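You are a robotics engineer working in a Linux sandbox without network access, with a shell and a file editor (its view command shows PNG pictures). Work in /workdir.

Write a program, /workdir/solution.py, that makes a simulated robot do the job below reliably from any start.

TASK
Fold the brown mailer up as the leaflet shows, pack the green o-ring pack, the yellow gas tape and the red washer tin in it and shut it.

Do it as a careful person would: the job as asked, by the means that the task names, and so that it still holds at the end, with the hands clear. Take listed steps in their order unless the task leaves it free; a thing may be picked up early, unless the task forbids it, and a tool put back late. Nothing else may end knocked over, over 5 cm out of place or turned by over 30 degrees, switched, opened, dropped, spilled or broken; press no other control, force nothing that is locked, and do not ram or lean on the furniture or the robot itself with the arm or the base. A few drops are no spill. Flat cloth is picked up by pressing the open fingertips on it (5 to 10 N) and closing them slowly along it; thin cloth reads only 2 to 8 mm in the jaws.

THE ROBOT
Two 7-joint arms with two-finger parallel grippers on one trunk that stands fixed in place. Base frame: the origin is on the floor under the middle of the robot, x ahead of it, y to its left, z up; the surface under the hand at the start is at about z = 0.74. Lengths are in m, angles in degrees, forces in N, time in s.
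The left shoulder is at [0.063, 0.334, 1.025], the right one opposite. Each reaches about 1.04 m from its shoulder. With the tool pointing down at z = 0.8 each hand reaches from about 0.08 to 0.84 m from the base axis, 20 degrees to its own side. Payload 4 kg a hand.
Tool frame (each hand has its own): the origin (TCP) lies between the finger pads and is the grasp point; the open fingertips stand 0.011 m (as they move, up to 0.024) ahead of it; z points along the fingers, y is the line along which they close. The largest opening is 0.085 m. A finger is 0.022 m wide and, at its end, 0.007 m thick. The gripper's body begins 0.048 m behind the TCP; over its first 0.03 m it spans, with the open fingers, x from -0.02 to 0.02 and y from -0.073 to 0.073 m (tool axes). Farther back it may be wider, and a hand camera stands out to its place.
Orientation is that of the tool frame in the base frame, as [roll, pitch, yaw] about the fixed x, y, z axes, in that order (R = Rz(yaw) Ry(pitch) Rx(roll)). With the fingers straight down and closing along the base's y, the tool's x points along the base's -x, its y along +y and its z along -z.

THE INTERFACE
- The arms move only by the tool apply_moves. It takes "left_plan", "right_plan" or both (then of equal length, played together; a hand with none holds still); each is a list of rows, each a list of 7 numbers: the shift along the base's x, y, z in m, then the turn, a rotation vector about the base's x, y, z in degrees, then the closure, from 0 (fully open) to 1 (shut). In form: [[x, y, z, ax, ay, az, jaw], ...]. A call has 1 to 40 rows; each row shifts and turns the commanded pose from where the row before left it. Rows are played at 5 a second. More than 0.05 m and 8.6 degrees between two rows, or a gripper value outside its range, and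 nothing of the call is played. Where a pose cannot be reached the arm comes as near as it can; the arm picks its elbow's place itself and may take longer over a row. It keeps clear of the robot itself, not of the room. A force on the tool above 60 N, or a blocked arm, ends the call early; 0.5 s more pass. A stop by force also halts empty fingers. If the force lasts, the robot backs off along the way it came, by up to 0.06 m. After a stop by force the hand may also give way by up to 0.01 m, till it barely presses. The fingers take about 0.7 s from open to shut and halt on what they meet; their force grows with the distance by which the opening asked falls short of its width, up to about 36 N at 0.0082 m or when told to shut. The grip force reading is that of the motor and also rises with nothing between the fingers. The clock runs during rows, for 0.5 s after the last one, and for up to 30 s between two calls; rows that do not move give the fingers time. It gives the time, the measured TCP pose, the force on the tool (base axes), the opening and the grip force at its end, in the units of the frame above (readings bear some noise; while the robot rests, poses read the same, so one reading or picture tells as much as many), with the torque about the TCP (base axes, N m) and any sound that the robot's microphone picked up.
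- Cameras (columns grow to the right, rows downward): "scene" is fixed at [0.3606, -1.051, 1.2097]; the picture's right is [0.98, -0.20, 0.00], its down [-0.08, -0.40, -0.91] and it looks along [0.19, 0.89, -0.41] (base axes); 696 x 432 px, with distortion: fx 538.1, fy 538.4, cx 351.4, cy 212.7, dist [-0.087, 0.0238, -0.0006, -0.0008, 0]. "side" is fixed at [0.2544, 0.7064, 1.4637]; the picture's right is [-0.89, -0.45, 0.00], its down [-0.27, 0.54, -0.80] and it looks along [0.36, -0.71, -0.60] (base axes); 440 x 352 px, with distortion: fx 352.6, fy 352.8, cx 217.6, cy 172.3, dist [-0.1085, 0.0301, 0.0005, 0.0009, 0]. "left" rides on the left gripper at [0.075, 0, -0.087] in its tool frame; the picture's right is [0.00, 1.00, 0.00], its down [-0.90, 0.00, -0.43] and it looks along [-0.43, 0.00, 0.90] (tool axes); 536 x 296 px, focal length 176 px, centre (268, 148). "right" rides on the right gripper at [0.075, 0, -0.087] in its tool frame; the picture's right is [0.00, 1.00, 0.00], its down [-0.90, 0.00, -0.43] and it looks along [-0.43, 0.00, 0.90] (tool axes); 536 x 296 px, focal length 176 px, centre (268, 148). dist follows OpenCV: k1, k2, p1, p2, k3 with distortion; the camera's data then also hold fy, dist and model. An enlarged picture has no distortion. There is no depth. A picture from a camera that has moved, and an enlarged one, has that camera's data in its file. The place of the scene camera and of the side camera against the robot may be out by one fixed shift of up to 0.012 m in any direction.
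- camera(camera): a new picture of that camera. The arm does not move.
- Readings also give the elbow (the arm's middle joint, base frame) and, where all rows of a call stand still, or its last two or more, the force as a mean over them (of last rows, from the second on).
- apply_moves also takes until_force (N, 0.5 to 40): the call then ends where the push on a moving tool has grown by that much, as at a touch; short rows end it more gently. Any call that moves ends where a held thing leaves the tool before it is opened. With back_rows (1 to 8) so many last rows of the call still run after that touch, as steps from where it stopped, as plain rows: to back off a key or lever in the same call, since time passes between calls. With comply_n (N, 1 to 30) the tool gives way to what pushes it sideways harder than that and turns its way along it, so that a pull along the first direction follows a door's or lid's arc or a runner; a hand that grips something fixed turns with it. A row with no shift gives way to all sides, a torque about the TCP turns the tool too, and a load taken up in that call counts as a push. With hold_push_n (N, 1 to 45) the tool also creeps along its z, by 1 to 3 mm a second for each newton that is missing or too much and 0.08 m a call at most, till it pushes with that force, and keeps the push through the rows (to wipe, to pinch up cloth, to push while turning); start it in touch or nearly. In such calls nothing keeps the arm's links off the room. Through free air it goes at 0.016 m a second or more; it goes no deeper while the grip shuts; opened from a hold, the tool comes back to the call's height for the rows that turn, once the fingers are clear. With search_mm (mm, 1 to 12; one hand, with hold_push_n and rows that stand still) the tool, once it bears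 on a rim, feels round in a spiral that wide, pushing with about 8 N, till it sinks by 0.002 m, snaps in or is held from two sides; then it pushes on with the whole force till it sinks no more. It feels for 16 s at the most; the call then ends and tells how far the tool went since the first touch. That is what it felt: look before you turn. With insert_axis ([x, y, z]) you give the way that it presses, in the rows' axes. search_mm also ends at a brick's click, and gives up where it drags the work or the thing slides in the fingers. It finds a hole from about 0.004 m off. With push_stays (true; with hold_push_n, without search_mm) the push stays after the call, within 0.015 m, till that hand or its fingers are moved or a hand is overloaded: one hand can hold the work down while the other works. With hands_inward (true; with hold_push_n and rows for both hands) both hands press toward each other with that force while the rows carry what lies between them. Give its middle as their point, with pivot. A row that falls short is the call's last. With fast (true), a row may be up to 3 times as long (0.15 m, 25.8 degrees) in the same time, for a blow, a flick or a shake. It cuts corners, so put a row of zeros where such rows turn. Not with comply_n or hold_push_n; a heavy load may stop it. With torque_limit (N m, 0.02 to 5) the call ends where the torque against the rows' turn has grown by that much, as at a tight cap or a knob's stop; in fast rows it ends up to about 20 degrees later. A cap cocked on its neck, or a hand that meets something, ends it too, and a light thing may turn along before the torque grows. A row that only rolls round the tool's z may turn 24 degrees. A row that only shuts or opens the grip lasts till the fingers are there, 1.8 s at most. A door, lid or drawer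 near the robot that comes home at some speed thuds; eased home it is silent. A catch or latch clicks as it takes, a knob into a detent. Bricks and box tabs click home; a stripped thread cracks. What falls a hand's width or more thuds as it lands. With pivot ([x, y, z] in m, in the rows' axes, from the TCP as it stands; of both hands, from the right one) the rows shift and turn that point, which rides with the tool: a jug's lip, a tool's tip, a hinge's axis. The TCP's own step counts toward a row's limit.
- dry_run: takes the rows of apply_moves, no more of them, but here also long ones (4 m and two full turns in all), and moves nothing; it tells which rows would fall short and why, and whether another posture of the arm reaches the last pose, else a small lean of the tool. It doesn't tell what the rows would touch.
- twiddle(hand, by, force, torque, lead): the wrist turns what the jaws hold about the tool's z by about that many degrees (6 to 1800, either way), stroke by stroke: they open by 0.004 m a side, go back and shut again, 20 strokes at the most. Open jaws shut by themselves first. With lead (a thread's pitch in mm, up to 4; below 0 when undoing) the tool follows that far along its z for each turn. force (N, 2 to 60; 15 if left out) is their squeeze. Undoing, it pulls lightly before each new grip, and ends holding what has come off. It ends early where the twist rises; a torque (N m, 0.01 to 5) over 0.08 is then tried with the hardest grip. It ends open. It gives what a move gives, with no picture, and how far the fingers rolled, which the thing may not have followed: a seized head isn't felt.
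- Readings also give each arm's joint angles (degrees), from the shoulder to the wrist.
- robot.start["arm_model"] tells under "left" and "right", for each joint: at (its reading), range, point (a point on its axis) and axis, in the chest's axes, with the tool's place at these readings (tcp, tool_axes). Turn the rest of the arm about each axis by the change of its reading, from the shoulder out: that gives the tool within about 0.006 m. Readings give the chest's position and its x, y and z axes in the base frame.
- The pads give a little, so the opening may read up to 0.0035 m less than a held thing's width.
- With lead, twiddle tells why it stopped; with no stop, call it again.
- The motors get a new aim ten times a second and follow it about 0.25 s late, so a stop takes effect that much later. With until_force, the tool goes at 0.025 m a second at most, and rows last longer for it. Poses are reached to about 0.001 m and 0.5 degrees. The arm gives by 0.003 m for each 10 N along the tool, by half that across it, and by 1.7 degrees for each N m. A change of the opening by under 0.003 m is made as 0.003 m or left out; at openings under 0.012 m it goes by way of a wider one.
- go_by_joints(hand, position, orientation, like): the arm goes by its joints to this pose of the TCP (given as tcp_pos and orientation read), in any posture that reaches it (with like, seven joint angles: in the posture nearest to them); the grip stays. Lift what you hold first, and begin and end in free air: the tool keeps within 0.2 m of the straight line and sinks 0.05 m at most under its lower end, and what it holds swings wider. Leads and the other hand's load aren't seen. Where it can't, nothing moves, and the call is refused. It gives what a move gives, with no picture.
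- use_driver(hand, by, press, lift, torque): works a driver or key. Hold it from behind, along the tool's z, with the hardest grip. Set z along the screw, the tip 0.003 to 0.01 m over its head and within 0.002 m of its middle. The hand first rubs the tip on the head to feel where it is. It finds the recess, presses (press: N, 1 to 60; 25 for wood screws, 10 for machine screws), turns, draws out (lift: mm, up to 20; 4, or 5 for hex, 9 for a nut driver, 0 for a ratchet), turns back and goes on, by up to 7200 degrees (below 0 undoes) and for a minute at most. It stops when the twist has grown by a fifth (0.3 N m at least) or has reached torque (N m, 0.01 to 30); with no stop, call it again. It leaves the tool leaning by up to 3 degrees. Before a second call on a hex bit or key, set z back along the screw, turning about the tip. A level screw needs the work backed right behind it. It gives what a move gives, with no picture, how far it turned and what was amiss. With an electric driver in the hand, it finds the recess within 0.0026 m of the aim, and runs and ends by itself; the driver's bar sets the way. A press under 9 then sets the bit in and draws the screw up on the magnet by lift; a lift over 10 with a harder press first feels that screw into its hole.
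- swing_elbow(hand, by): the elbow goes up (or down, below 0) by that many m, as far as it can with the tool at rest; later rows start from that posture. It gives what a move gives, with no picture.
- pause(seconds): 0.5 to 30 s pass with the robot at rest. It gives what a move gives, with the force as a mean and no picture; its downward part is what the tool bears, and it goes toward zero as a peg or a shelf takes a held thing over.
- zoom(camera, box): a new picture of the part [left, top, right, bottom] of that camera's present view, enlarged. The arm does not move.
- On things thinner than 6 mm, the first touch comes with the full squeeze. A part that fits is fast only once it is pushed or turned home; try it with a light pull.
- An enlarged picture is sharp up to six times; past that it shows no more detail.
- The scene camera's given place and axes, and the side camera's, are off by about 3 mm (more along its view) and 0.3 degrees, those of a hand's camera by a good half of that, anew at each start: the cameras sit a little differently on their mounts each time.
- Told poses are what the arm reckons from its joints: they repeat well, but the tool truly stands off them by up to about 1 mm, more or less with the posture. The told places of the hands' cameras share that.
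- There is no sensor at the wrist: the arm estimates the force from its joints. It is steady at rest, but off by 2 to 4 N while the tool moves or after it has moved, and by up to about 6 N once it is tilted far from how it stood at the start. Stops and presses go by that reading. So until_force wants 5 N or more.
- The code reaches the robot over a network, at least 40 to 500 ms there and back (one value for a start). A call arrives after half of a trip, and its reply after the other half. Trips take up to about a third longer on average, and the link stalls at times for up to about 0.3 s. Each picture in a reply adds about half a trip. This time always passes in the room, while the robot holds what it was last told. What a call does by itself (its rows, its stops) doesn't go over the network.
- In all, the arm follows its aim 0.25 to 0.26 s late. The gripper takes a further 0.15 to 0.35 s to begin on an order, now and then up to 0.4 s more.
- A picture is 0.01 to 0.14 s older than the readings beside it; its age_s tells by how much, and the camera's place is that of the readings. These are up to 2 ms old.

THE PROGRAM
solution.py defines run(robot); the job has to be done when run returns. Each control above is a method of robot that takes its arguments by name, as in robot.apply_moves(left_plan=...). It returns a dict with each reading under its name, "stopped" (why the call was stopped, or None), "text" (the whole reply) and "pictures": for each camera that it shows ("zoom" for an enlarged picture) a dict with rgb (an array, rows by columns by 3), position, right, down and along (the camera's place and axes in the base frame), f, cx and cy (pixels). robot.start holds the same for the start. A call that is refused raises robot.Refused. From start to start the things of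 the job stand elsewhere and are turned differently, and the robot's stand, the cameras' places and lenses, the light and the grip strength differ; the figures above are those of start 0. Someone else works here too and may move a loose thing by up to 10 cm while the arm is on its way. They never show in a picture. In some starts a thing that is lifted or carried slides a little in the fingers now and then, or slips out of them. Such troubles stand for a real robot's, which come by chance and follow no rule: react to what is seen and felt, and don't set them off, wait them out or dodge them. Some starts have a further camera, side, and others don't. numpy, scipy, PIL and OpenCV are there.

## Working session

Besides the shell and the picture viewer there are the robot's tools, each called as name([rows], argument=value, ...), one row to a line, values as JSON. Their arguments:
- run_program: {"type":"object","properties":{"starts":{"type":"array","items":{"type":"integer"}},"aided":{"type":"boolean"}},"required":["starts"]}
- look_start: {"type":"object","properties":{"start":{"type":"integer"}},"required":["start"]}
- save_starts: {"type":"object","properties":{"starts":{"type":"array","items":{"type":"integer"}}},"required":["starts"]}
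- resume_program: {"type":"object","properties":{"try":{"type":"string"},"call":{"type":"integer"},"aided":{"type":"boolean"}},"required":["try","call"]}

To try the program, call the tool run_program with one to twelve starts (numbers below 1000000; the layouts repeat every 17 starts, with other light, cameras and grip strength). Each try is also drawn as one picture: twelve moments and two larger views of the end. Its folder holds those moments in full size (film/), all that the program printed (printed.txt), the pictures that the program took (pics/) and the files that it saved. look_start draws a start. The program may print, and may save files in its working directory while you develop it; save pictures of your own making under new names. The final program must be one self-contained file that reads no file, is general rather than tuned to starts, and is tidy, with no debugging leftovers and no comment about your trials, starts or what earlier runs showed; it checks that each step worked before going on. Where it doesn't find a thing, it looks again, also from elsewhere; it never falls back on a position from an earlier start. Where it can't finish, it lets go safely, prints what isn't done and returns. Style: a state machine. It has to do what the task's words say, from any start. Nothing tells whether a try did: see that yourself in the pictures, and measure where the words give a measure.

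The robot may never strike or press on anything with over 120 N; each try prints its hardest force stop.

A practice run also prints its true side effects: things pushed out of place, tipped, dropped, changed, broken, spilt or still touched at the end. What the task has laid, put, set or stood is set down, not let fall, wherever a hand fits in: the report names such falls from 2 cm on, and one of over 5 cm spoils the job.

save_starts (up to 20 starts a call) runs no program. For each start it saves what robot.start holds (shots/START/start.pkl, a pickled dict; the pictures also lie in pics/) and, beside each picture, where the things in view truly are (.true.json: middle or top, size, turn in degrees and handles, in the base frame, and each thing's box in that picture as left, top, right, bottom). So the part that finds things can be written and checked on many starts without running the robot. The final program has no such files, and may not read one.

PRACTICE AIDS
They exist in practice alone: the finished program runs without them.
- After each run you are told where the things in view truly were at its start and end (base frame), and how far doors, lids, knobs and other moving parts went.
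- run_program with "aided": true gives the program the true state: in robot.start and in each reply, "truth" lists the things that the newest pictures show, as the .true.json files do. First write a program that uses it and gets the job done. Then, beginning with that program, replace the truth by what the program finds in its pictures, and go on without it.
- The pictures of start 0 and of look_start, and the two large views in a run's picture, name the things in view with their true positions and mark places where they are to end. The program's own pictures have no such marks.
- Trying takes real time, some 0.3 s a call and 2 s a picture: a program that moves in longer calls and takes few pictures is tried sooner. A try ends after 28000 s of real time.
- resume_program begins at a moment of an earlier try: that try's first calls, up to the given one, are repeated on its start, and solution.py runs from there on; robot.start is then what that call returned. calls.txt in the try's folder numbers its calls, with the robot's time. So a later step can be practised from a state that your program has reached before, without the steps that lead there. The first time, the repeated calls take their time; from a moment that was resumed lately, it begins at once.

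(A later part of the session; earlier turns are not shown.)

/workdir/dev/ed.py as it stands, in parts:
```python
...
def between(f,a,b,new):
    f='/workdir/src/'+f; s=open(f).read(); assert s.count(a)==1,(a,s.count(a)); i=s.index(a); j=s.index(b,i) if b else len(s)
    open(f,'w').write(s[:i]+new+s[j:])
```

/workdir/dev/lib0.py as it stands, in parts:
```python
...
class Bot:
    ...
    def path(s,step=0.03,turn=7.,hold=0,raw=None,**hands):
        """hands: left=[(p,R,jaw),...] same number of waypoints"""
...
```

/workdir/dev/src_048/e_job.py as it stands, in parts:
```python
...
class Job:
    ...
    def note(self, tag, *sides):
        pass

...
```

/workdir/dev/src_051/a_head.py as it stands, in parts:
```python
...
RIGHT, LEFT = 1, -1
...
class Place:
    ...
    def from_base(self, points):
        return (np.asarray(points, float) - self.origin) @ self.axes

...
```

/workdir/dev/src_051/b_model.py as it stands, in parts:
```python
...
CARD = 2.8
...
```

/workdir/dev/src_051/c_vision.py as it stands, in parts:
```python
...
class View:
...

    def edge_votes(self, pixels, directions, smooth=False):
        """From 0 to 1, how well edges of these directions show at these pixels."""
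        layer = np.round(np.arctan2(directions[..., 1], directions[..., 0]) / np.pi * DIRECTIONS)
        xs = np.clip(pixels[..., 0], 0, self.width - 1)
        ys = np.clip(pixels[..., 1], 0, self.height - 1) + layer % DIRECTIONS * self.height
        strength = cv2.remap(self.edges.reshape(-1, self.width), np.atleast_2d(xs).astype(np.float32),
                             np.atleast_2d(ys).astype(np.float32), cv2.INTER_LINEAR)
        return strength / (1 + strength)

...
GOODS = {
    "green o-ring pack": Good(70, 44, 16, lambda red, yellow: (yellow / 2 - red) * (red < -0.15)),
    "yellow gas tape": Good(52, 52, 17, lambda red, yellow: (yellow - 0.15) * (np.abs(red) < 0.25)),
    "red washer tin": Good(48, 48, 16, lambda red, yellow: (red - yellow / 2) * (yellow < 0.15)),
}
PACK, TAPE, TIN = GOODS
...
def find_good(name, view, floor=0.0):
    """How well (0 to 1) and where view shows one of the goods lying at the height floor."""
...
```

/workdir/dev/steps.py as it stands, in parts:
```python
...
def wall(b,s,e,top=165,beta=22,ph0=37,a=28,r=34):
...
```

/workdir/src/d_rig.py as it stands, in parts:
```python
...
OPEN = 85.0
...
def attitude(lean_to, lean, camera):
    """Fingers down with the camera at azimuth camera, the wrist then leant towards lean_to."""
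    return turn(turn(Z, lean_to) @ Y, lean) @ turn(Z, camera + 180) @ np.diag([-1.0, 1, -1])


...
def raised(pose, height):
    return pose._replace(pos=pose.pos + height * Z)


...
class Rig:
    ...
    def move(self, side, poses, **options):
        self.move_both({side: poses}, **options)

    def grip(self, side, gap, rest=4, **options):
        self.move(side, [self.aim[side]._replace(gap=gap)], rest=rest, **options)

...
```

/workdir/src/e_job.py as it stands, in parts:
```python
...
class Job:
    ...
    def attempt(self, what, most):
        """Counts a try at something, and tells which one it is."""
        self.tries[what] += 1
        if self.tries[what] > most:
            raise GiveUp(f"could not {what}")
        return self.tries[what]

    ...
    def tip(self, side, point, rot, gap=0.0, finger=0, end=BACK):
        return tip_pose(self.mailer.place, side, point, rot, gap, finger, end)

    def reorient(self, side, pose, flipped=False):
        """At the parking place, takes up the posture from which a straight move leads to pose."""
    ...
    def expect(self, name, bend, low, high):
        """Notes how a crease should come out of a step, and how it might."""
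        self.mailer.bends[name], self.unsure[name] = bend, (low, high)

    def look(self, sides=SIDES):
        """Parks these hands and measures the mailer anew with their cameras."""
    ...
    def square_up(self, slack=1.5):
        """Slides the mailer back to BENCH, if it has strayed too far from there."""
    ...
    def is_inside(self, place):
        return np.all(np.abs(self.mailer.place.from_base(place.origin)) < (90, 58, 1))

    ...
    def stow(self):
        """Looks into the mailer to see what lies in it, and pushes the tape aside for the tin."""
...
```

```bash
cd /workdir; sed -n 501,990p src/e_job.py
```

```text
    def raise_walls(self):
        """Pinches a wall's ear and bends the wall far over, so that it springs back to upright."""
        rig, bends = self.rig, self.mailer.bends
        ends = [end for end in (BACK, FRONT) if bends[f"{END[end]} wall"] < 70]
        if not ends:
            return self.fold_ears
        end, name = ends[0], END[ends[0]]
        wall, ear = bends[f"{name} wall"], bends[f"right {name} ear"]
        if wall < 20 and ear < 22:
            return self.lift_ears
        self.attempt(f"raise the {name} wall", 4)
        self.square_up(0.6 if end == FRONT else 1.5)

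        def pinch(angle, gap=0.0, out=0.0):
            tilt = ear if angle == wall else np.interp(angle, (0, 60, 90, 125, 140, 150, 160, 170),
                                                       (min(ear, 40), 18, 5, -8, -18, -36, -55, -70))
            along, up, _ = ear_axes(angle, tilt)
            rot = np.c_[up, np.cross(-along, up), -along]
            rot = turn(rot[:, 1], -22) @ rot
            point = EAR_ROOT + (28 + out) * along + 34 * up
            return self.tip(RIGHT, point, rot, gap, end=end)

        outside = raised(pinch(wall, 26, 100), 80)
        self.reorient(RIGHT, outside, flipped=True)
        rig.move(RIGHT, [outside, pinch(wall, 26, 45)], rest=0)
        rig.move(RIGHT, [pinch(wall, 26)], step=20)
        rig.grip(RIGHT, 0, rest=5)
        self.note("pinched", RIGHT)
        if not 1.5 < rig.gap(RIGHT) < 4.5:
            self.expect(f"right {name} ear", ear, -50, 70)
            raise Setback(f"the right {name} ear is not between the fingers")
        self.expect(f"{name} wall", 90, 0, 120)
        for side in SIDES:
            self.expect(f"{HAND[side]} {name} ear", -10, -50, 50)
        if end == FRONT:
            self.expect("back wall", 84, 60, 104)
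        reached = wall
        for goal in (140, 150, 155, 160, 165):
            rig.move(RIGHT, [pinch(angle) for angle in steps(reached, goal, 5)], rest=2)
            reached = goal
            if rig.read(RIGHT, "ft_force")[2] > 20:
                break
        self.note(f"over {reached}", RIGHT)
        rig.move(RIGHT, [pinch(angle) for angle in steps(reached, 92, 5)], rest=2)
        rig.grip(RIGHT, 22)
        rig.move(RIGHT, [pinch(92, 22, 60), raised(pinch(92, 22, 130), 120)])
        self.look()
        return self.raise_walls

    def fold_ears(self):
        """Sweeps the ears of one side far inwards, so that they spring back to square."""
        rig = self.rig
        least = {side: 74 if self.tries[f"fold the {HAND[side]} ears in"] < 2 else 55 for side in SIDES}
        todo = [(side, end) for side in SIDES for end in (FRONT, BACK)
                if self.mailer.bends[f"{HAND[side]} {END[end]} ear"] < least[side]]
        if not todo:
            return self.straighten_walls
        side, reach_in = todo[0][0], attitude(0, 50, 270)
        self.attempt(f"fold the {HAND[side]} ears in", 4)
        self.square_up()
        self.hold_floor(-side, (17, -1), 270, OPEN, 25)
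        self.reorient(side, self.tip(side, (235, -115, 130), reach_in))
        rig.move(side, [self.tip(side, (235, -60, 130), reach_in)], rest=0)
        for end in [end for s, end in todo if s == side]:
            name = f"{HAND[side]} {END[end]} ear"
            wall, first = self.mailer.bends[f"{END[end]} wall"], -35

            def behind(angle, off=0):
                along, up, inward = ear_axes(wall, angle)
                off += HALF + np.abs(cos_sin(angle)) @ (11, 4.5)
                point = (EAR_ROOT + 38 * along + 13 * up - off * inward) * (1, end, 1)
                swerve = np.interp(angle, (90, 150), (0, -12)) if end == BACK else 0
                return self.tip(side, point, attitude(swerve, 50, 270))

            self.expect(name, 87, -40, 110)
            self.expect(f"{END[end]} wall", wall - 4, 60, 104)
            rig.move(side, [self.tip(side, (200, 115 * end, 50), reach_in),
                            self.tip(side, (175, 115 * end, 20), reach_in), behind(first, 6)])
            self.note("behind", side)
            rig.move(side, [behind(angle) for angle in steps(first, 170, 10)], step=10)
            self.note("swept", side)
            rig.move(side, [behind(angle) for angle in steps(170, 80, 10)]
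                     + [self.tip(side, (135, 20 * end, 25), reach_in),
                        self.tip(side, (190, 20 * end, 35), reach_in)], step=20)
        rig.move(side, [self.tip(side, (250, 0, 150), reach_in)])
        self.let_go_of_floor(-side)
        self.look()
        return self.fold_ears

    def straighten_walls(self):
        """Pushes the front and the back wall upright again, for the sides to fit between them."""
        rig, what = self.rig, "stand the front and back walls upright"
        least = np.interp(self.tries[what], (0, 1, 2), (87.5, 83, 78))
        ends = [end for end in (FRONT, BACK) if self.mailer.bends[f"{END[end]} wall"] < least]
        if not ends:
            return self.roll_sides
        top = 92 + 3 * self.attempt(what, 4)
        self.square_up(1)
        self.hold_floor(LEFT, (20, -12), 270, OPEN, 20)
        for end in ends:
            rot = attitude(10, 70, 90) if end == BACK else attitude(-20, 45, 270)
            name = f"{END[end]} wall"
            first = min(self.mailer.bends[name] - 5, 70)

            def outside(angle, off=0, u=78):
                c, s = cos_sin(angle)
                return self.tip(RIGHT, (u, end * (59 + 52 * c + (10.4 + off) * s),
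                                        HALF + 52 * s - (10 + off) * c), rot)

            away = [self.tip(RIGHT, (230, 120 * end, 150), rot), self.tip(RIGHT, (170, 120 * end, 70), rot)]
            self.expect(name, 90, 60, 104)
            self.reorient(RIGHT, away[0])
            rig.move(RIGHT, away + [outside(first, 8, 110), outside(first, 8), outside(first)])
            rig.move(RIGHT, [outside(85), outside(top)], step=4, rest=3)
            self.note("nudged", RIGHT)
            rig.move(RIGHT, [outside(85), outside(75)], step=5)
            rig.move(RIGHT, away[::-1])
        self.let_go_of_floor(LEFT)
        self.look()
        return self.straighten_walls

    def roll_sides(self):
        """Raises a side, rolls its inner wall over the ears and presses its tabs into the slots."""
        for hand in HAND.values():
            if self.mailer.bends[f"{hand} outer"] < 78:
                self.fixed = [name for name in self.fixed if not name.startswith(hand)]
        todo = [side for side in SIDES if f"{HAND[side]} inner" not in self.fixed]
        if not todo:
            return self.pack
        side = todo[0]
        outer, top, inner = (f"{HAND[side]} {part}" for part in ("outer", "top", "inner"))
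        self.attempt(f"lock the {HAND[side]} side wall", 4)
        self.square_up()
        self.hold_floor(-side, (60, -13), 0, 0.0, 30)
        while self.mailer.bends[outer] < 7:
            self.attempt(f"lift the {HAND[side]} side off the table", 7)
            self.expect(outer, 15, 0, 40)
            self.expect(inner, 3, 0, 30)
            self.pad_lift(side, BACK, 98, 240, -8, 58, 270)
            felt = self.mailer.place
            self.look([side])
            self.mailer.place = felt
        rolled = self.mailer.bends[inner] > 45
        self.expect(outer, 51, 0, 96)
        self.mailer.bends.update({top: 33, inner: 77})
        clicks = self.rig.clicks
        try:
            self.roll_over(side, rolled)
            self.press_tabs(side, clicks + 2)
        finally:
            if self.rig.clicks > clicks:
                parts = [outer, top, inner] + [f"{HAND[side]} {end} ear" for end in END.values()]
                self.mailer.bends.update(dict.fromkeys(parts, 90.0))
                self.fixed += parts
        self.let_go_of_floor(-side)
        self.look()
        return self.roll_sides

    def roll_over(self, side, rolled):
        """Brings a lifted side upright and its inner wall down, till the fingers are astride."""
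        rig, finger = self.rig, np.sign(attitude(0, 0, 270)[0, 1])

        def under(u, w, lean, gap=OPEN):
            return self.tip(side, (u, -8, w), attitude(0, lean, 270), gap, finger)

        def over(u, w, gap):
            return self.tip(side, (u, -8, w), attitude(0, 0, 270), gap, -finger)

        self.reorient(side, under(255, 75, 35))
        if rolled:
            rig.move(side, [under(255, 75, 35), under(200, 35, 62), under(165, 35, 62)])
            rig.move(side, [under(120, 48, 60), under(101, 50, 55), under(101, 50, 20, 60),
                            under(101, 48, 0, 47)], step=8, swing=5, rest=2)
        else:
            angles = np.arange(16, 105, 8)
            rig.move(side, [under(255, 75, 35), under(255, 11, 64)], rest=0)
            rig.move(side, [under(204, 12, 64)] + [under(98 + 95 * c, HALF + 95 * s, min(60 + angle / 2.5, 70))
                                                   for angle, c, s in zip(angles, *cos_sin(angles))], step=15)
            self.note("raised", side)
            rig.move(side, [under(75, 94, 70, gap) for gap in steps(OPEN, 0, 12)], rest=2)
            rig.move(side, [under(66, 93, 50, 0), under(60, 90, 25, 0), under(58, 84, 0, 0)], step=10)
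            self.note("over", side)
            rig.move(side, [over(58, 84, gap) for gap in steps(0, 70, 10)], rest=2)
            rig.move(side, [over(54, 68, 64), over(54, 58, 52), over(56, 48, 47)], step=5, rest=2)
        self.note("level", side)
        rig.move(side, [over(60, 40, 42), under(102, 28, 0, 38)], step=5)
        self.note("down", side)

    def press_tabs(self, side, clicks):
        """Leans the hand so that its palm bears on the rolled wall, and squeezes that till it clicks."""
        rig = self.rig

        def astride(w, gap, u=94.2):
            return self.tip(side, (u, 10, w), attitude(270, 26, 270), gap)

        rig.move(side, [astride(18, gap, 102 - gap / 2) for gap in (38, 32, 26, 20)] + [astride(18, 15)],
                 step=10, swing=5, rest=3)
        self.note("low", side)
        for w in (4, 1, -1, -3, -5, -7):
            home = rig.clicks >= clicks
            rig.move(side, [astride(w, 15)], step=4, rest=2)
            self.note(f"palm {w}", side)
            if home:
                break
            if rig.clicks < clicks and rig.read(side, "ft_force")[2] < 33:
                rig.grip(side, 0, rest=5)
                self.note("shut", side)
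                rig.grip(side, 15, rest=6)
        rig.grip(side, 28)
        rig.move(side, [astride(30, 28)], step=10, rest=0)
        rig.move(side, [astride(150, 28)])

    # ---- packing

    def find_goods(self, name):
        """Looks for one of the goods on the table and in the mailer, from further places if need be."""
        self.park(*SIDES)
        for shift in LOOKOUT_SHIFTS:
            self.rig.hover({s: lookout(s, shift) for s in SIDES})
            views = [self.rig.view(side) for side in SIDES]
            for other in GOODS:
                match, place = max((find_good(other, view) for view in views), key=lambda f: f[0])
                if match > 0.65:
                    self.goods[other] = place
                    name = None if other == name else name
            if name is None:
                return
        raise Setback(f"the {name} is not to be seen")

    def is_inside(self, place):
        return np.all(np.abs(self.mailer.place.from_base(place.origin)) < (90, 58, 1))

    def berth(self, name, side, grip):
        """The pose in which grip sets one of the goods down at its place in the mailer:
        square to the mailer, as far as that arm's wrist can roll."""
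        place = self.mailer.place
        heading = np.degrees(np.arctan2(grip.rot[1, 0], grip.rot[0, 0]))
        spot = place.to_base((*BERTHS[name], grip.pos[2] - TABLE + CARD))
        spin = turn(Z, 180 + side * max(side * wrap(place.yaw + 90), 0) - heading)
        return Pose(spot + spin @ (grip.pos - self.goods[name].origin) * (1, 1, 0), spin @ grip.rot, grip.gap)

    def pack(self):
        """Carries the next of the goods, low over the table, to the mailer and sets it down in it."""
        rig, todo = self.rig, [name for name in GOODS if name not in self.packed]
        if not todo:
            return self.crease_right_wing
        name = todo[0]
        self.attempt(f"pack the {name}", 5)
        self.square_up(1)
        self.find_goods(name)
        if self.is_inside(self.goods[name]):
            self.packed.append(name)
            return self.stow
        side = RIGHT if self.mailer.place.from_base(self.goods[name].origin)[0] > 0 else LEFT

        def onward(grip):
            berth = self.berth(name, side, grip)
            u, v, _ = self.mailer.place.from_base(berth.pos)
            beside = [berth._replace(pos=berth.pos + self.mailer.place.axes @ (side * out - u, -30 - v, height))
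                      for out, height in ((280, 28), (190, 28), (175, 100), (side * u, 100))]
            return [raised(grip, 30), *beside, raised(berth, 90), berth]

        grip = self.pick(name, side, [0 if name == PACK else 20], [GOODS[name].length], onward)
        if grip is None:
            self.put_aside(name, room_around(work_zone()))
            return self.pack
        way = onward(grip)
        self.carry(name, side, way[:1], step=10)
        self.carry(name, side, way[1:3], step=25, swing=5)
        self.carry(name, side, way[3:6], step=25, rest=2)
        match, place = find_good(name, rig.view(side), CARD + 90)
        self.note(f"in hand {match:.2f} {place and self.mailer.place.from_base(place.origin)}", side)
        if match > 0.6 and np.linalg.norm(self.mailer.place.from_base(place.origin)[:2] - BERTHS[name]) > 11:
            raise Setback(f"the {name} has shifted in the fingers")
        self.set_down(name, side, way[6])
        rig.move(side, [raised(rig.aim[side], 110)])
        return self.stow

    def stow(self):
        """Looks into the mailer to see what lies in it, and pushes the tape aside for the tin."""
        rig = self.rig

        def behind(u, v, w):
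            return self.tip(RIGHT, (u, v, w), attitude(270, 20, 270))

        self.look()
        peer = self.tip(RIGHT, (0, -8, 150), attitude(0, 0, 270))
        self.reorient(RIGHT, peer)
        rig.move(RIGHT, [raised(peer, 60), peer], rest=2)
        view = rig.view(RIGHT)
        for name in GOODS:
            match, place = find_good(name, view, CARD)
            if match > 0.5 and self.is_inside(place):
                self.goods[name] = place
                self.note(f"in box {name[:3]} {match:.2f} {self.mailer.place.from_base(place.origin)}")
                if name not in self.packed:
                    self.packed.append(name)
        u, v, _ = self.mailer.place.from_base(self.goods[TAPE].origin)
        if TAPE in self.packed and TIN not in self.packed and 0 < u < 36:
            self.attempt("push the tape aside", 3)
            rig.move(RIGHT, [behind(u - 42, v, 110)])
            rig.move(RIGHT, [behind(u - 42, v, 9)], step=10, until_force=10)
            rig.move(RIGHT, [behind(9, v, 9), behind(0, v, 9), behind(0, v, 110)], step=10)
            return self.stow
        return self.pack

    # ---- the lid

    def on_lid(self, side, opening, point, rot, gap, pad=0):
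        """A pose in the frame of the lid that stands open by opening. point is (u, how far off the
        inner face, how far from the hinge) for the inner (pad 1) or outer (-1) finger or between."""
        swing = turn(X, 90 - opening)
        return self.tip(side, LID_HINGE + swing @ (vec(1, -1, 1) * point), swing @ rot, gap,
                        -pad * np.sign(rot[1, 1]))

    def opening(self):
        return 180 - self.mailer.bends["back wall"] - self.mailer.bends["lid"]

    def hold_lid(self, side):
        """Pinches the lid from above, past the tuck that is still flat, and holds it upright."""
        rig, opening, rot = self.rig, self.opening(), attitude(0, 0, 0)
        above = self.on_lid(side, opening, (LID_GRIP, 0, 208), attitude(0, 22, 0), 60)
        self.park(-side)
        self.reorient(side, above)
        rig.move(side, [above, self.on_lid(side, opening, (LID_GRIP, 0, 108), rot, 60)])
        rig.grip(side, 0, rest=5)
        if not 1.5 < rig.gap(side) < 4.5:
            raise Setback("the lid is not between the fingers")
        rig.move(side, [self.on_lid(side, 90, (LID_GRIP, 0, 108), rot, 0.0)], step=5)
        self.note("held", side)

    def let_go_of_lid(self, side):
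        self.rig.grip(side, 30)
        self.rig.move(side, [self.on_lid(side, 90, (LID_GRIP, 0, height), attitude(0, lean, 0), 30)
                             for height, lean in ((150, 12), (200, 26))], rest=0)

    def sweep_wing(self, side, opening, last, shut):
        """Comes in from the side behind a wing and sweeps it round to the angle last; returns that
        way. Of an open hand one finger does it, and past square the other backs the lid."""
        def at(u, off, up, gap):
            return self.on_lid(side, opening, (u, off, WING_HEIGHT + up), WING_GRIP, 0.0 if shut else gap, 1)

        way = [at(230, -35, 40, OPEN), at(170, -35, 0, OPEN)]
        for angle in steps(-45, last, 10):
            beyond, off = flap_sweep(angle, np.interp(angle, (90, 150), (40, 36)), shut)
            way.append(at(87 + beyond, off, 0, np.interp(angle, (70, 110), (OPEN, off + 4))))
        self.expect(f"{HAND[side]} wing", 85, -10, 112)
        if np.linalg.norm(self.rig.aim[side].pos - way[0].pos) > 80:
            self.reorient(side, way[0])
        self.rig.move(side, way, rest=2)
        self.note("swept", side)
        return way

    def crease_wing(self, side, opening):
        self.rig.move(side, self.sweep_wing(side, opening, 130, shut=True)[::-1])

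    def clamp_wing(self, side, opening):
        """Sweeps a creased wing right round and clamps it flat on the lid."""
        rig = self.rig
        self.sweep_wing(side, opening, 150, shut=False)
        rig.move(side, [self.on_lid(side, opening, (55, HALF, WING_HEIGHT), WING_GRIP, gap)
                        for gap in (20, 10, 0)], rest=4)
        self.note("clamped", side)
        if not 5 < rig.gap(side) < 12:
            raise Setback(f"the {HAND[side]} wing is not clamped to the lid")

    def release_wing(self, side, opening):
        """Lets a clamped wing rise against the opening finger, and draws the hand out."""
        angles = (160, 150, 135, 120, 105, 90)
        path = [((87 + 24 * c, 24 * s + HALF, WING_HEIGHT), 24 * s + 4.5) for c, s in zip(*cos_sin(angles))]
        path += [((110, 25, WING_HEIGHT), 30), ((190, 25, WING_HEIGHT + 20), 30)]
        self.rig.move(side, [self.on_lid(side, opening, point, WING_GRIP, gap, 1) for point, gap in path], step=10)
        self.note("released", side)

    def crease_tuck(self):
        """With the shut right hand, folds the tuck of the upright lid far down and lets it rise."""
        def at(off, height, lean):
            return self.on_lid(RIGHT, 90, (-5, off, height), attitude(0, lean, 0), 0.0)

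        way = [at(-25, 200, 26)]
        for angle in range(-20, 151, 10):
            beyond, off = flap_sweep(angle, 42, shut=True)
            way.append(at(off, 114 + beyond, np.interp(angle, (-20, 40), (22, 0))))
        self.expect("tuck", 85, -10, 120)
        self.reorient(RIGHT, way[0])
        self.rig.move(RIGHT, [raised(way[0], 20)] + way, rest=2)
        self.note("tuck flat", RIGHT)
        self.rig.move(RIGHT, way[:8:-1] + [at(30, 200, 15)])

    def crease_right_wing(self):
        """Bends the right wing part of the way, as long as a hand can hold the lid from above."""
        what, bends = "crease the right wing", self.mailer.bends
        if bends["right wing"] > (40 if self.tries[what] < 2 else 20) or bends["tuck"] > 25:
            return self.gather_flaps
        self.attempt(what, 3)
        self.square_up(1)
        self.hold_lid(LEFT)
        self.crease_wing(RIGHT, 90)
        self.let_go_of_lid(LEFT)
        self.look()
        return self.crease_right_wing

    def gather_flaps(self):
        """Creases the other flaps of the lid, and ends with each hand clamping a wing flat on it."""
        self.attempt("fold the flaps of the lid in", 3)
        self.square_up(1.2)
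        if self.mailer.bends["tuck"] < 25:
            self.hold_lid(RIGHT)
            self.crease_wing(LEFT, 90)
            self.clamp_wing(LEFT, 90)
            self.let_go_of_lid(RIGHT)
        else:
            opening = self.opening()
            self.hold_wall()
            self.clamp_wing(LEFT, opening)
            self.rig.move(LEFT, [self.on_lid(LEFT, angle, (55, HALF, WING_HEIGHT), WING_GRIP, 0.0)
                                 for angle in np.linspace(opening, 90, 6)])
            self.let_go_of_wall()
        while True:
            self.expect("lid", 1, -10, 10)
            self.expect("left wing", 172, 170, 174)
            try:
                self.look([RIGHT])
            finally:
                self.expect("left wing", 100, -10, 112)
            if self.mailer.bends["tuck"] > 70:
                break
            self.attempt("crease the tuck", 4)
            self.crease_tuck()
        self.clamp_wing(RIGHT, 90)
        return self.shut_lid

    def shut_lid(self):
        """Lowers the lid, with wings and tuck held in till they are inside, and presses it home."""
        rig = self.rig
        self.attempt("shut the lid", 1)
        rig.move_both({s: [raised(self.on_lid(s, opening, (55, HALF, WING_HEIGHT), WING_GRIP, 0.0), -4)
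                           for opening in steps(90, 38, 4)] for s in SIDES}, step=20, swing=5)
        self.note("lowered", *SIDES)
        self.release_wing(RIGHT, 38)

        def astride(opening, gap, along=55, off=-HALF):
            rot = turn(X, -52) @ attitude(0, 0, 180)
            return self.on_lid(RIGHT, opening, (15, off, along), rot, gap, -1)

        def flat(opening, off=-HALF):
            return self.on_lid(RIGHT, opening, (15, off, 55), turn(X, opening - 90) @ attitude(0, 0, 180), OPEN, -1)

        above = raised(astride(38, OPEN, 76), 80)
        rig.move(RIGHT, [above._replace(pos=above.pos + self.mailer.place.axes @ (140, 0, 20))])
        rig.move(RIGHT, [above, astride(38, OPEN, 76), astride(38, 70, 76), astride(38, OPEN)])
        rig.move(RIGHT, [astride(38, gap) for gap in (75, 65, 58, 52)], rest=3)
        self.note("tucked", RIGHT)
        self.release_wing(LEFT, 38)
        rig.move(RIGHT, [astride(opening, 52) for opening in (34, 30, 26, 22)], step=5)
        self.note("22", RIGHT)
        rig.move(RIGHT, [astride(22, gap) for gap in (60, 72, OPEN)], rest=2)
        self.note("eased", RIGHT)
        rig.move(RIGHT, [flat(opening) for opening in (18, 14, 10, 5, 0)], step=8)
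        rig.move(RIGHT, [flat(0, 6)], step=3, rest=2)
        self.note("pressed", RIGHT)
        rig.move(RIGHT, [flat(0, -110)], step=20)
        self.mailer.bends.update({"left wing": 90.0, "right wing": 90.0, "tuck": 90.0})
        self.fixed += ["left wing", "right wing", "tuck"]
        self.unsure = {}
        self.expect("lid", 90, 0, 94)
        self.look()
        if self.mailer.bends["lid"] + self.mailer.bends["back wall"] < 170:
            raise GiveUp("the lid does not stay shut")
        return None


def run(robot):
    job = Job(robot)
    state = job.survey
    try:
        while state:
            state = job.step(state)
        print("The mailer is folded, packed and shut.")
    except Exception as reason:
        print(f"Stopped: {reason}. Not done: {', '.join(job.undone())}.")
        try:
            job.let_go()
        except Setback as setback:
            print(f"The hands could not be parked: {setback}")
```

```bash
cd /workdir; cat dev/b.py dev/debug.py dev/s.py dev/ed.py dev/sn.py; cat dev/f1.py; nproc
```

```text
"""b.py [--resume run call] [--until a,b] [extra.py]: builds a dev solution.py"""
import sys,glob,base64,py_compile
a=sys.argv[1:]; s=''.join(open(f).read() for f in sorted(glob.glob('/workdir/src/[a-e]_*.py')))
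if '--final' not in a:
  s+=open('/workdir/dev/debug.py').read()
  while a:
    x=a.pop(0)
    if x=='--resume':
        d=sorted(glob.glob('/workdir/runs/'+a.pop(0)+'*'))[0]; s+='RESUME=%r\n'%base64.b64encode(open(d+'/c%03d.pkl'%int(a.pop(0)),'rb').read())
    elif x=='--until': s+='UNTIL=%r\n'%(tuple(a.pop(0).split(',')),)
    else: s+=open('/workdir/dev/'+x).read()
else: s=''.join(l for l in s.splitlines(True) if not l.lstrip().startswith('self.note('))
open('/workdir/solution.py','w').write(s); py_compile.compile('/workdir/solution.py',doraise=True)

# ======== dev hooks
import pickle, time, base64, traceback
from PIL import Image
np.set_printoptions(precision=1,suppress=True,linewidth=200)
_log=open('log.txt','w')
def print(*a): _log.write(' '.join(' '.join(str(x) for x in a).split())+'\n'); _log.flush()
class D: n=0; fresh={}; things={}; k=0; t0=time.time(); views=[]
TN={'outer':'outer wall','top':'wall top','inner':'inner wall','wing':'lid wing'}
def tname(n):
    p=n.split(); return 'tuck flap' if n=='tuck' else (p[0]+' '+TN[p[1]] if p[-1] in TN else n)
def short(n): return ''.join(w[0] for w in n.split()) if ' ' in n else n
_call=Rig.call
def call(self,name,**k):
    D.n+=1
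    try: r=_call(self,name,**k)
    except Setback: D.n-=1; raise
    if 'truth' in r: D.fresh={t['name'].replace('brown mailer ',''):t for t in r['truth']}; D.things.update(D.fresh); D.seen={**(D.seen if name in('zoom','camera') else {}),**D.fresh}
    x=[l[:170] for l in r['text'].split('\n') if l.startswith(('stopped','heard')) and 'by as much as was asked' not in l or 'out of reach' in l]
    if x: print(f'#{D.n} {name}',x)
    return r
Rig.call=call
_view=Rig.view
def view(self,side,around=None):
    v=_view(self,side,around); D.k+=1
    pickle.dump(dict(side=side,rgb=np.uint8(np.exp(v.logs)-11.5),position=v.eye/1000,right=v.axes[:,0],down=v.axes[:,1],along=v.axes[:,2],f=v.focal,cx=v.centre[0]+.5,cy=v.centre[1]+.5,blockers=v.blockers,mount=v.mount.copy(),truth=dict(D.fresh),things=dict(D.things),n=D.n),open(f'v{D.n:03d}.pkl','wb'))
    return v
Rig.view=view
def true_place(T=None):
    T=T or D.fresh; m=T.get('brown mailer')
    if not m: return None
    P=Place(m['centre'][0]*1000,m['centre'][1]*1000,m['yaw']); a=[(0,0)]; b=[(P.x,P.y)]
    for n,f in (('front wall',(0,-59)),('back wall',(0,59)),('right outer wall',(98,0)),('left outer wall',(-98,0))):
        if n in T: a.append(f); b.append(np.array(T[n]['pivot'][:2])*1000)
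    for sd,h in HAND.items():
        if h+' inner wall' in T and abs(T.get(h+' outer wall',{'now':9})['now'])<0.5 and abs(T.get(h+' wall top',{'now':0})['now'])<1: a.append((174*sd,0)); b.append(np.array(T[h+' inner wall']['pivot'][:2])*1000)
    a=np.array(a,float)@[1,1j]; b=np.array(b)@[1,1j]
    z=np.sum(np.conj(a-a.mean())*(b-b.mean()))+100**2*np.exp(1j*np.radians(m['yaw'])); z/=abs(z); c=b.mean()-z*a.mean()
    return Place(c.real,c.imag,np.degrees(np.angle(z)))
def report(job,tag,hands=()):
    o=f'#{D.n} {tag}'+(f' t={job.rig.reading["t"]:.0f}' if '->' in tag else '')
    for s in hands: o+=f' {HAND[s][0].upper()} lag={job.rig.lag(s)@HOME.axes} F={(job.rig.read(s,"ft_force")@HOME.axes).round().astype(int)} g={job.rig.gap(s):.1f}'
    tp=true_place()
    if job.mailer:
        looked='look' in tag or '->' in tag
        if looked: o+=f' at={HOME.offset_to(job.mailer.place).round()}'
        if tp and (looked or np.abs(tp.offset_to(job.mailer.place)).max()>2): o+=f' err={tp.offset_to(job.mailer.place)}'
        for n in NAMES[1:]:
            t=D.seen.get(tname(n)) if 'look' in tag else D.fresh.get(tname(n)); e=job.mailer.bends[n]
            if 'look' in tag:
                if t and (abs(t['now']-e)>3 or n in job.unsure): o+=f' {short(n)}={e:.0f}/{t["now"]:.0f}'+'!'*int(abs(t['now']-e)>4)
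                elif n in job.unsure: o+=f' {short(n)}={e:.0f}/?'
            elif t and abs(t['now']-D.last.get(n,0))>1.5: o+=f' {short(n)}={t["now"]:.0f}'
            if t: D.last[n]=t['now']
    if 'brown mailer' in D.fresh and D.fresh['brown mailer']['centre'][2]>0.7425: o+=' z=%.0f'%(D.fresh['brown mailer']['centre'][2]*1000-741)
    if tp and len(job.packed)==3 and PACK in D.fresh: o+=' pv=%.0f'%tp.from_base(np.array(D.fresh[PACK]['centre'])*1000)[1]
    if tp and any(k in tag for k in('set down','pushed','in box','in hand','END')): o+=' true:'+' '.join(n[:3]+str(tp.from_base(np.array(D.fresh[n]['centre'])*1000).round()) for n in GOODS if n in D.fresh)
    print(o)
D.last={}; D.seen={}
def goods_err(job):
    return ' '.join(f'{n[:3]}@{p.x:.0f},{p.y:.0f}'+(' e=%s'%(Place(*np.array(D.things[n]['centre'][:2])*1000,D.things[n]['yaw']).offset_to(p)[:2]) if n in D.things else '') for n,p in job.goods.items())
def checkpoint(job,state):
    keep={k:v for k,v in vars(job).items() if k not in('rig','load')}
    def flat(x):
        if isinstance(x,Place): return ('Place',x.x,x.y,x.yaw)
        if isinstance(x,Mailer): return ('Mailer',flat(x.place),x.bends)
        if isinstance(x,Pose): return ('Pose',*x)
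        if isinstance(x,Counter): return x
        if isinstance(x,dict): return {k:flat(v) for k,v in x.items()}
        if callable(x): return ('Method',x.__name__)
        return x
    pickle.dump(dict(job=flat(keep),state=state.__name__,aim=flat(job.rig.aim),mounts=job.rig.mounts,model=D.model,n=D.n),open(f'c{D.n:03d}.pkl','wb'))
def restore(robot,c):
    def back(x):
        if isinstance(x,Counter): return x
        if isinstance(x,dict): return {k:back(v) for k,v in x.items()}
        if isinstance(x,tuple) and x and isinstance(x[0],str):
            if x[0]=='Place': return Place(*x[1:])
            if x[0]=='Mailer': return Mailer(back(x[1]),x[2])
            if x[0]=='Pose': return Pose(*x[1:])
            if x[0]=='Method': return getattr(job,x[1])
        return x
    robot.start['arm_model']=c['model']; D.n=c['n']
    if 'left_tcp_pos' not in robot.start: robot.start.update(robot.pause(seconds=0.5)); D.n+=1
    job=Job(robot); vars(job).update(back(c['job'])); job.rig.aim=back(c['aim']); job.rig.mounts=c['mounts']
    job.tries=Counter(job.tries); job.load=None
    return job,getattr(job,globals().get('FROM') or c['state'])
def snap(job,name,half=250,cam="scene",at=(0,0,70)):
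    if not hasattr(D,cam): setattr(D,cam,job.rig.call('camera',camera=cam)['pictures'][cam])
    c=getattr(D,cam); d=job.mailer.place.to_base(at)/1000-c['position']; z=d@c['along']; H,W=c['rgb'].shape[:2]
    x,y=c['cx']+c['f']*(d@c['right'])/z,c['cy']+c['f']*(d@c['down'])/z; w=half/1000*c['f']/z
    Image.fromarray(job.rig.call('zoom',camera=cam,box=[int(t) for t in(max(0,x-w),max(0,y-w*H/W),min(W,x+w),min(H,y+w*H/W))])['pictures']['zoom']['rgb']).save(name+'.png')
def note(self,tag,*sides): report(self,'  '+tag,sides)
Job.note=note
RESUME=None; UNTIL=()
def run(robot):
    try:
        if RESUME: job,state=restore(robot,pickle.loads(base64.b64decode(RESUME)))
        else: job=Job(robot); state=job.survey
        D.model=robot.start['arm_model']; D.job=job
        while state and state.__name__ not in UNTIL:
            name=state.__name__
            state=job.step(state) if hasattr(job,'step') else state()
            report(job,name+' -> '+(state.__name__ if state else 'END'))
            if name=='survey': print('   ',goods_err(job))
            if state: checkpoint(job,state)
    except Exception: print(traceback.format_exc()[-900:])
"""s.py RUN: one line per start: states with repeats, setbacks, end"""
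import sys,glob,re,itertools
for d in sorted(glob.glob('/workdir/runs/'+sys.argv[1]+'_*'),key=lambda d:int(d.split('start')[1])):
    try: L=open(d+'/log.txt').read().split('\n')
    except OSError: L=open(d+'/printed.txt').read().split('\n')
    st=[m.group(1) for l in L if (m:=re.match(r'#\d+ (\w+) ->',l))]
    print(d.split('_')[-1],' '.join(k[:5]+(str(n) if (n:=len(list(g)))>1 else '') for k,g in itertools.groupby(s for s in st if s!='survey')))
    last=''; seen=[]
    for l in L:
        if l.startswith('#'): last=l.split()[0]
        if l.startswith(('Setback','Stopped','The ')):
            seen.append(l)
            if seen.count(l)<3: print('   ',last,l[:150])
        if l.startswith('Traceback'): print('   ',last,l[-130:])
        if 'END' in l: print('   ',l[:170])
def sub(f,a,b,n=1):
    f='/workdir/src/'+f if '/' not in f else f
    s=open(f).read(); assert s.count(a)==n,(a,s.count(a)); open(f,'w').write(s.replace(a,b))
def between(f,a,b,new):
    f='/workdir/src/'+f; s=open(f).read(); assert s.count(a)==1,(a,s.count(a)); i=s.index(a); j=s.index(b,i) if b else len(s)
    open(f,'w').write(s[:i]+new+s[j:])
import sys,glob,numpy as np
from PIL import Image
fs=sorted(glob.glob('/workdir/runs/'+sys.argv[1]+'*/s?.png')); ims=[np.array(Image.open(f).convert('RGB').resize((520,323))) for f in fs]
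ims+=[ims[0]*0]*(-len(ims)%3)
Image.fromarray(np.vstack([np.hstack(ims[i:i+3]) for i in range(0,len(ims),3)])).save('/tmp/v.png')
FROM='crease_right_wing'
2
```

```bash
cd /workdir; cat runs/056_start12/printed.txt | cut -c1-260; ls runs/056_start12 runs/056_start12/film
```

```text
runs/056_start12:
c477.pkl
c506.pkl
calls.txt
film
film.png
log.txt
pics
printed.txt
solution.py
v457.pkl
v458.pkl
v476.pkl
v477.pkl
v494.pkl
v502.pkl
v524.pkl
v525.pkl

runs/056_start12/film:
00_1284s.png
01_1284s.png
02_1353s.png
03_1353s.png
04_1428s.png
05_1428s.png
06_1505s.png
07_1505s.png
08_1586s.png
09_1586s.png
10_1622s.png
11_1622s.png
```

```bash
cd /workdir; cat runs/056_start12/log.txt | cut -c1-260
```

```text
#463 held L lag=[-0.8 -0.1 -1. ] F=[ 2 1 -2] g=3.2 bw=89 tuck=2 rbe=90 rt=88 ri=92 lo=90 lt=91 li=88 z=2 pv=-22
#466 swept R lag=[ 0.2 -1.1 0.7] F=[ 4 -2 2] g=0.0 fw=89 ro=90 rw=129 z=2 pv=-21
#477 look 0.89 at=[11. 1. 1.] err=[ 0.4 0.9 -0.2] rw=50/68! pv=-22
#477 crease_right_wing -> crease_right_wing t=1429 at=[11. 1. 1.] err=[ 0.4 0.9 -0.2] pv=-22
#477 crease_right_wing -> gather_flaps t=1429 at=[11. 1. 1.] err=[ 0.4 0.9 -0.2] pv=-22
#482 held R lag=[-0.1 -0. -1.2] F=[1 0 1] g=2.8 pv=-22
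#485 swept L lag=[ 0.2 -0.9 -0.4] F=[ 0 -1 1] g=0.0 err=[-2.8 0.5 0.4] lw=128 z=2 pv=-22
#487 swept L lag=[ 0.2 -0.5 0. ] F=[ 2 -1 2] g=22.8 err=[-3. 0.5 0.6] lw=148 z=2 pv=-21
#488 clamped L lag=[ 0.5 -0.5 -0.1] F=[2 0 0] g=7.6 err=[-2. 0.5 -0. ] lw=172 z=2 pv=-21
#494 look 0.92 at=[13. 3. 1.] err=[-0. 1.8 -0.2] lid=-2/-1 rw=48/68! lw=171/172 pv=-22
#497 tuck flat R lag=[-1.5 -1.9 5.1] F=[ 2 -3 10] g=0.0 tuck=144 z=2 pv=-22
#502 look 0.92 at=[13. 1. 2.] err=[-0.6 0.2 -0.2] lid=-1/-0 tuck=78/77 rw=49/68! lw=172/172 z=2 pv=-23
#505 swept R lag=[-0.6 0.3 -0.3] F=[ 2 -1 3] g=23.2 rw=150 z=2 pv=-22
#506 clamped R lag=[-0.5 -0.2 0. ] F=[ 1 -2 2] g=8.0 rw=172 z=2 pv=-23
#506 gather_flaps -> shut_lid t=1571 at=[13. 1. 2.] err=[-1.4 1.6 -0.8] z=2 pv=-23
#507 lowered R lag=[-1.5 -0.2 0.5] F=[2 0 3] g=8.0 L lag=[ 1.8 -1.8 1.9] F=[5 1 3] g=7.6 err=[-0. 2.3 0.3] lid=51 rfe=90 pv=-23
#508 released R lag=[-0.8 -1.1 0.9] F=[1 0 1] g=31.3 rw=103 pv=-23
#511 tucked R lag=[-1.1 -2. 0.3] F=[ 0 -3 5] g=55.2 err=[-4.7 0.2 -1. ] tuck=115 pv=-24
#512 released L lag=[0.8 0.3 0.7] F=[2 0 0] g=28.3 err=[-7.7 -0.7 -1. ] lw=103 pv=-24
#513 22 R lag=[-0.8 -0.1 0.8] F=[0 1 6] g=53.1 err=[-11.6 -0.5 0. ] lid=68 tuck=108 pv=-27
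#514 eased R lag=[-1.1 0.4 1.5] F=[0 2 6] g=85.1 err=[-8.6 -0.7 0. ] tuck=105 pv=-26
#516 pressed R lag=[-1.6 1.3 3.8] F=[ 2 0 10] g=86.0 err=[-5.9 -1. -0. ] lid=91 tuck=88 pv=-26
#525 look 0.95 at=[19. 3. 2.] err=[ 0.2 0.9 -0.2] lid=88/91 rw=90/103! lw=90/103! pv=-26
#525 shut_lid -> END t=1621 at=[19. 3. 2.] err=[ 0.2 0.9 -0.2] pv=-26 true:gre[ -2. -26. 11.] yel[46. 28. 11.] red[-22. 23. 11.]
```

```bash
cd /workdir; for s in 0 1 6 7 10 12; do echo == $s; grep -E "set down|in box|END|pv=" runs/052_start$s/log.txt | sed -E 's/ [RL] lag=\[[^]]*\]//g' | cut -c1-170 | tail -22 | awk 'NR<=3 || /tucked|released|22 |pressed|END|lowered/'; done
```

```text
== 0
#21 set down F=[-2 1 0] g=55.4 err=[-0.3 -3.8 -0.1] true:gre[ 222. -208. 8.] yel[ 121. -208. 8.] red[-452. 332. 8.]
#338 set down F=[1 0 0] g=77.2 err=[-0.1 -3.8 0.1] true:gre[ 2. -23. 11.] yel[426. -78. 8.] red[-322. 168. 8.]
#350 in box gre 0.93 [ -0.4 -21. 0. ] err=[ 0.1 -3.7 0.1] true:gre[ 2. -23. 11.] yel[426. -79. 8.] red[-322. 169. 8.]
#473 shut_lid -> END t=1419 at=[33. -6. 5.] err=[ 0.6 -3.7 0. ] true:gre[ 2. -27. 11.] yel[52. 29. 11.] red[-19. 27. 11.]
== 1
#21 set down F=[ 1 -2 1] g=77.5 err=[-2.2 -0.2 -0. ] true:gre[331. 122. 8.] yel[346. 2. 8.] red[-363. 67. 8.]
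#46 set down F=[0 0 0] g=55.2 true:gre[331. 122. 8.] yel[346. 2. 8.] red[-400. 101. 8.]
#350 set down F=[ 0 -2 0] g=78.0 err=[-0.8 -3.6 -0.2] true:gre[ 4. -23. 11.] yel[404. 25. 8.] red[-342. 118. 8.]
#511 shut_lid -> END t=1367 at=[23. -5. 3.] err=[-0.5 -3.4 -0.2] true:gre[ 3. -30. 11.] yel[51. 28. 11.] red[-22. 27. 11.]
== 6
#21 set down F=[ 1 -1 1] g=59.8 true:gre[-208. 296. 8.] yel[-289. 214. 8.] red[305. -44. 8.]
#46 set down F=[-2 -2 -2] g=54.7 true:gre[-209. 295. 8.] yel[-290. 213. 8.] red[ 488. -138. 8.]
#395 set down F=[ 1 -1 -1] g=77.8 true:gre[ -3. -27. 11.] yel[419. -44. 8.] red[-433. -91. 8.]
#576 shut_lid -> END t=1544 at=[27. -9. 5.] err=[-1.1 1.4 -0. ] true:gre[ -4. -32. 11.] yel[43. 26. 11.] red[-26. 25. 11.]
== 7
#21 set down F=[2 0 1] g=51.5 err=[ 4.3 -0.6 -0.2] true:gre[394. 160. 8.] yel[277. -87. 8.] red[-142. 305. 8.]
#45 set down F=[-2 -1 1] g=59.2 err=[ 4.1 0.1 -0.3] true:gre[394. 160. 8.] yel[ 404. -113. 8.] red[-141. 306. 8.]
#353 set down F=[ 1 -1 2] g=77.1 err=[ 2.6 -1.5 0.1] true:gre[ 1. -23. 11.] yel[ 418. -121. 8.] red[-203. 175. 8.]
#486 shut_lid -> END t=1336 at=[36. -9. 3.] err=[ 2.7 -2. 0.1] true:gre[ 0. -29. 11.] yel[50. 29. 11.] red[-18. 28. 11.]
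== 10
#21 set down F=[-1 0 1] g=77.5 true:gre[308. 221. 8.] yel[332. -15. 8.] red[-225. -378. 8.]
#338 set down F=[0 0 0] g=76.8 true:gre[ -2. -26. 11.] yel[ 336. -175. 8.] red[-329. -155. 8.]
#349 in box gre 0.95 [ -0.3 -23.5 0. ] true:gre[ -2. -26. 11.] yel[ 335. -175. 8.] red[-329. -155. 8.]
== 12
#21 set down F=[-1 -2 -1] g=55.2 err=[-1.5 -2.8 0.5] true:gre[303. 208. 8.] yel[340. 120. 8.] red[-370. -342. 8.]
#339 set down F=[1 0 3] g=76.8 true:gre[ -1. -21. 11.] yel[413. -33. 8.] red[-434. -51. 8.]
#350 in box gre 0.95 [ -0.3 -22.2 0. ] true:gre[ -1. -21. 11.] yel[413. -33. 8.] red[-434. -51. 8.]
```

```bash
cd /workdir; cp -r src dev/src_056; python3 - <<'E'
import sys; sys.path.insert(0,'dev'); from ed import *
between('e_job.py','    def stow(self):','    # ---- the lid','''    def stow(self):
        """Looks into the mailer to see what lies where in it."""
        self.look()
        peer = self.tip(RIGHT, (0, -8, 150), attitude(0, 0, 270))
        self.reorient(RIGHT, peer)
        self.rig.move(RIGHT, [raised(peer, 60), peer], rest=2)
        view = self.rig.view(RIGHT)
        for name in GOODS:
            match, place = find_good(name, view, CARD)
            if match > 0.5 and self.is_inside(place):
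                self.goods[name] = place
                self.note(f"in box {name[:3]} {match:.2f} {self.spot_of(name)}")
                if name not in self.packed:
                    self.packed.append(name)
        if TAPE in self.packed and TIN not in self.packed and 0 < self.spot_of(TAPE)[0] < 36:
            return self.push_tape_aside
        if len(self.packed) == len(GOODS) and self.spot_of(PACK)[1] < -20.5 - 4 * self.tries["slide the pack back"]:
            return self.slide_pack_back
        return self.pack

    def push_tape_aside(self):
        """Pushes the tape to the right, for the fingers that bring the tin."""
        rig, (u, v) = self.rig, self.spot_of(TAPE)

        def beside(u, w):
            return self.tip(RIGHT, (u, v, w), attitude(270, 20, 270))

        self.attempt("push the tape aside", 3)
        rig.move(RIGHT, [beside(u - 42, 110)])
        rig.move(RIGHT, [beside(u - 42, 9)], step=10, until_force=10)
        rig.move(RIGHT, [beside(9, 9), beside(0, 9), beside(0, 110)], step=10)
        return self.stow

    def slide_pack_back(self):
        """Slides the pack up to the round goods, to leave room for the tuck behind the front wall."""
        rig, (u, v), length = self.rig, self.spot_of(PACK), GOODS[PACK].length

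        def around(v, height, gap):
            pose = self.tip(RIGHT, (u, v, CARD + 5 + height), attitude(0, 0, 270), length)
            return pose._replace(gap=gap)

        self.attempt("slide the pack back", 4)
        rig.move(RIGHT, [around(v, 110, OPEN), around(v, 24, OPEN)])
        rig.move(RIGHT, [around(v, 0, OPEN)], step=6, until_force=12)
        if rig.pose(RIGHT).pos[2] < around(v, 3, OPEN).pos[2]:
            rig.grip(RIGHT, length - 5, rest=5)
            rig.move(RIGHT, [around(-17, 0, length - 5)], step=3, rest=2)
            self.note("pushed", RIGHT)
            rig.grip(RIGHT, length + 9)
        rig.move(RIGHT, [raised(rig.aim[RIGHT], 110)])
        return self.stow

''')
sub('e_job.py','''    def berth(self, name, side, grip):''','''    def spot_of(self, name):
        return self.mailer.place.from_base(self.goods[name].origin)[:2]

    def berth(self, name, side, grip):''')
sub('e_job.py','''side = RIGHT if self.mailer.place.from_base(self.goods[name].origin)[0] > 0 else LEFT''','''side = RIGHT if self.spot_of(name)[0] > 0 else LEFT''')
sub('e_job.py','''        self.look()
        self.square_up(0.6)
        return self.interrupted
''','''        self.look()
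        self.square_up(0.6)
        return {self.push_tape_aside: self.stow, self.slide_pack_back: self.stow,
                self.shut_lid: self.gather_flaps}.get(self.interrupted, self.interrupted)
''')
sub('e_job.py','''        self.attempt("shut the lid", 1)
''','''        self.attempt("shut the lid", 3)
        self.expect("lid", 25, -10, 94)
        for name in ("left wing", "right wing", "tuck"):
            self.expect(name, 90, 60, 112)
''')
sub('c_vision.py','def edge_votes(self, pixels, directions, smooth=False):','def edge_votes(self, pixels, directions):')
E
grep -n "smooth" src/*.py; python3 dev/b.py
```

```text
(no output)
```

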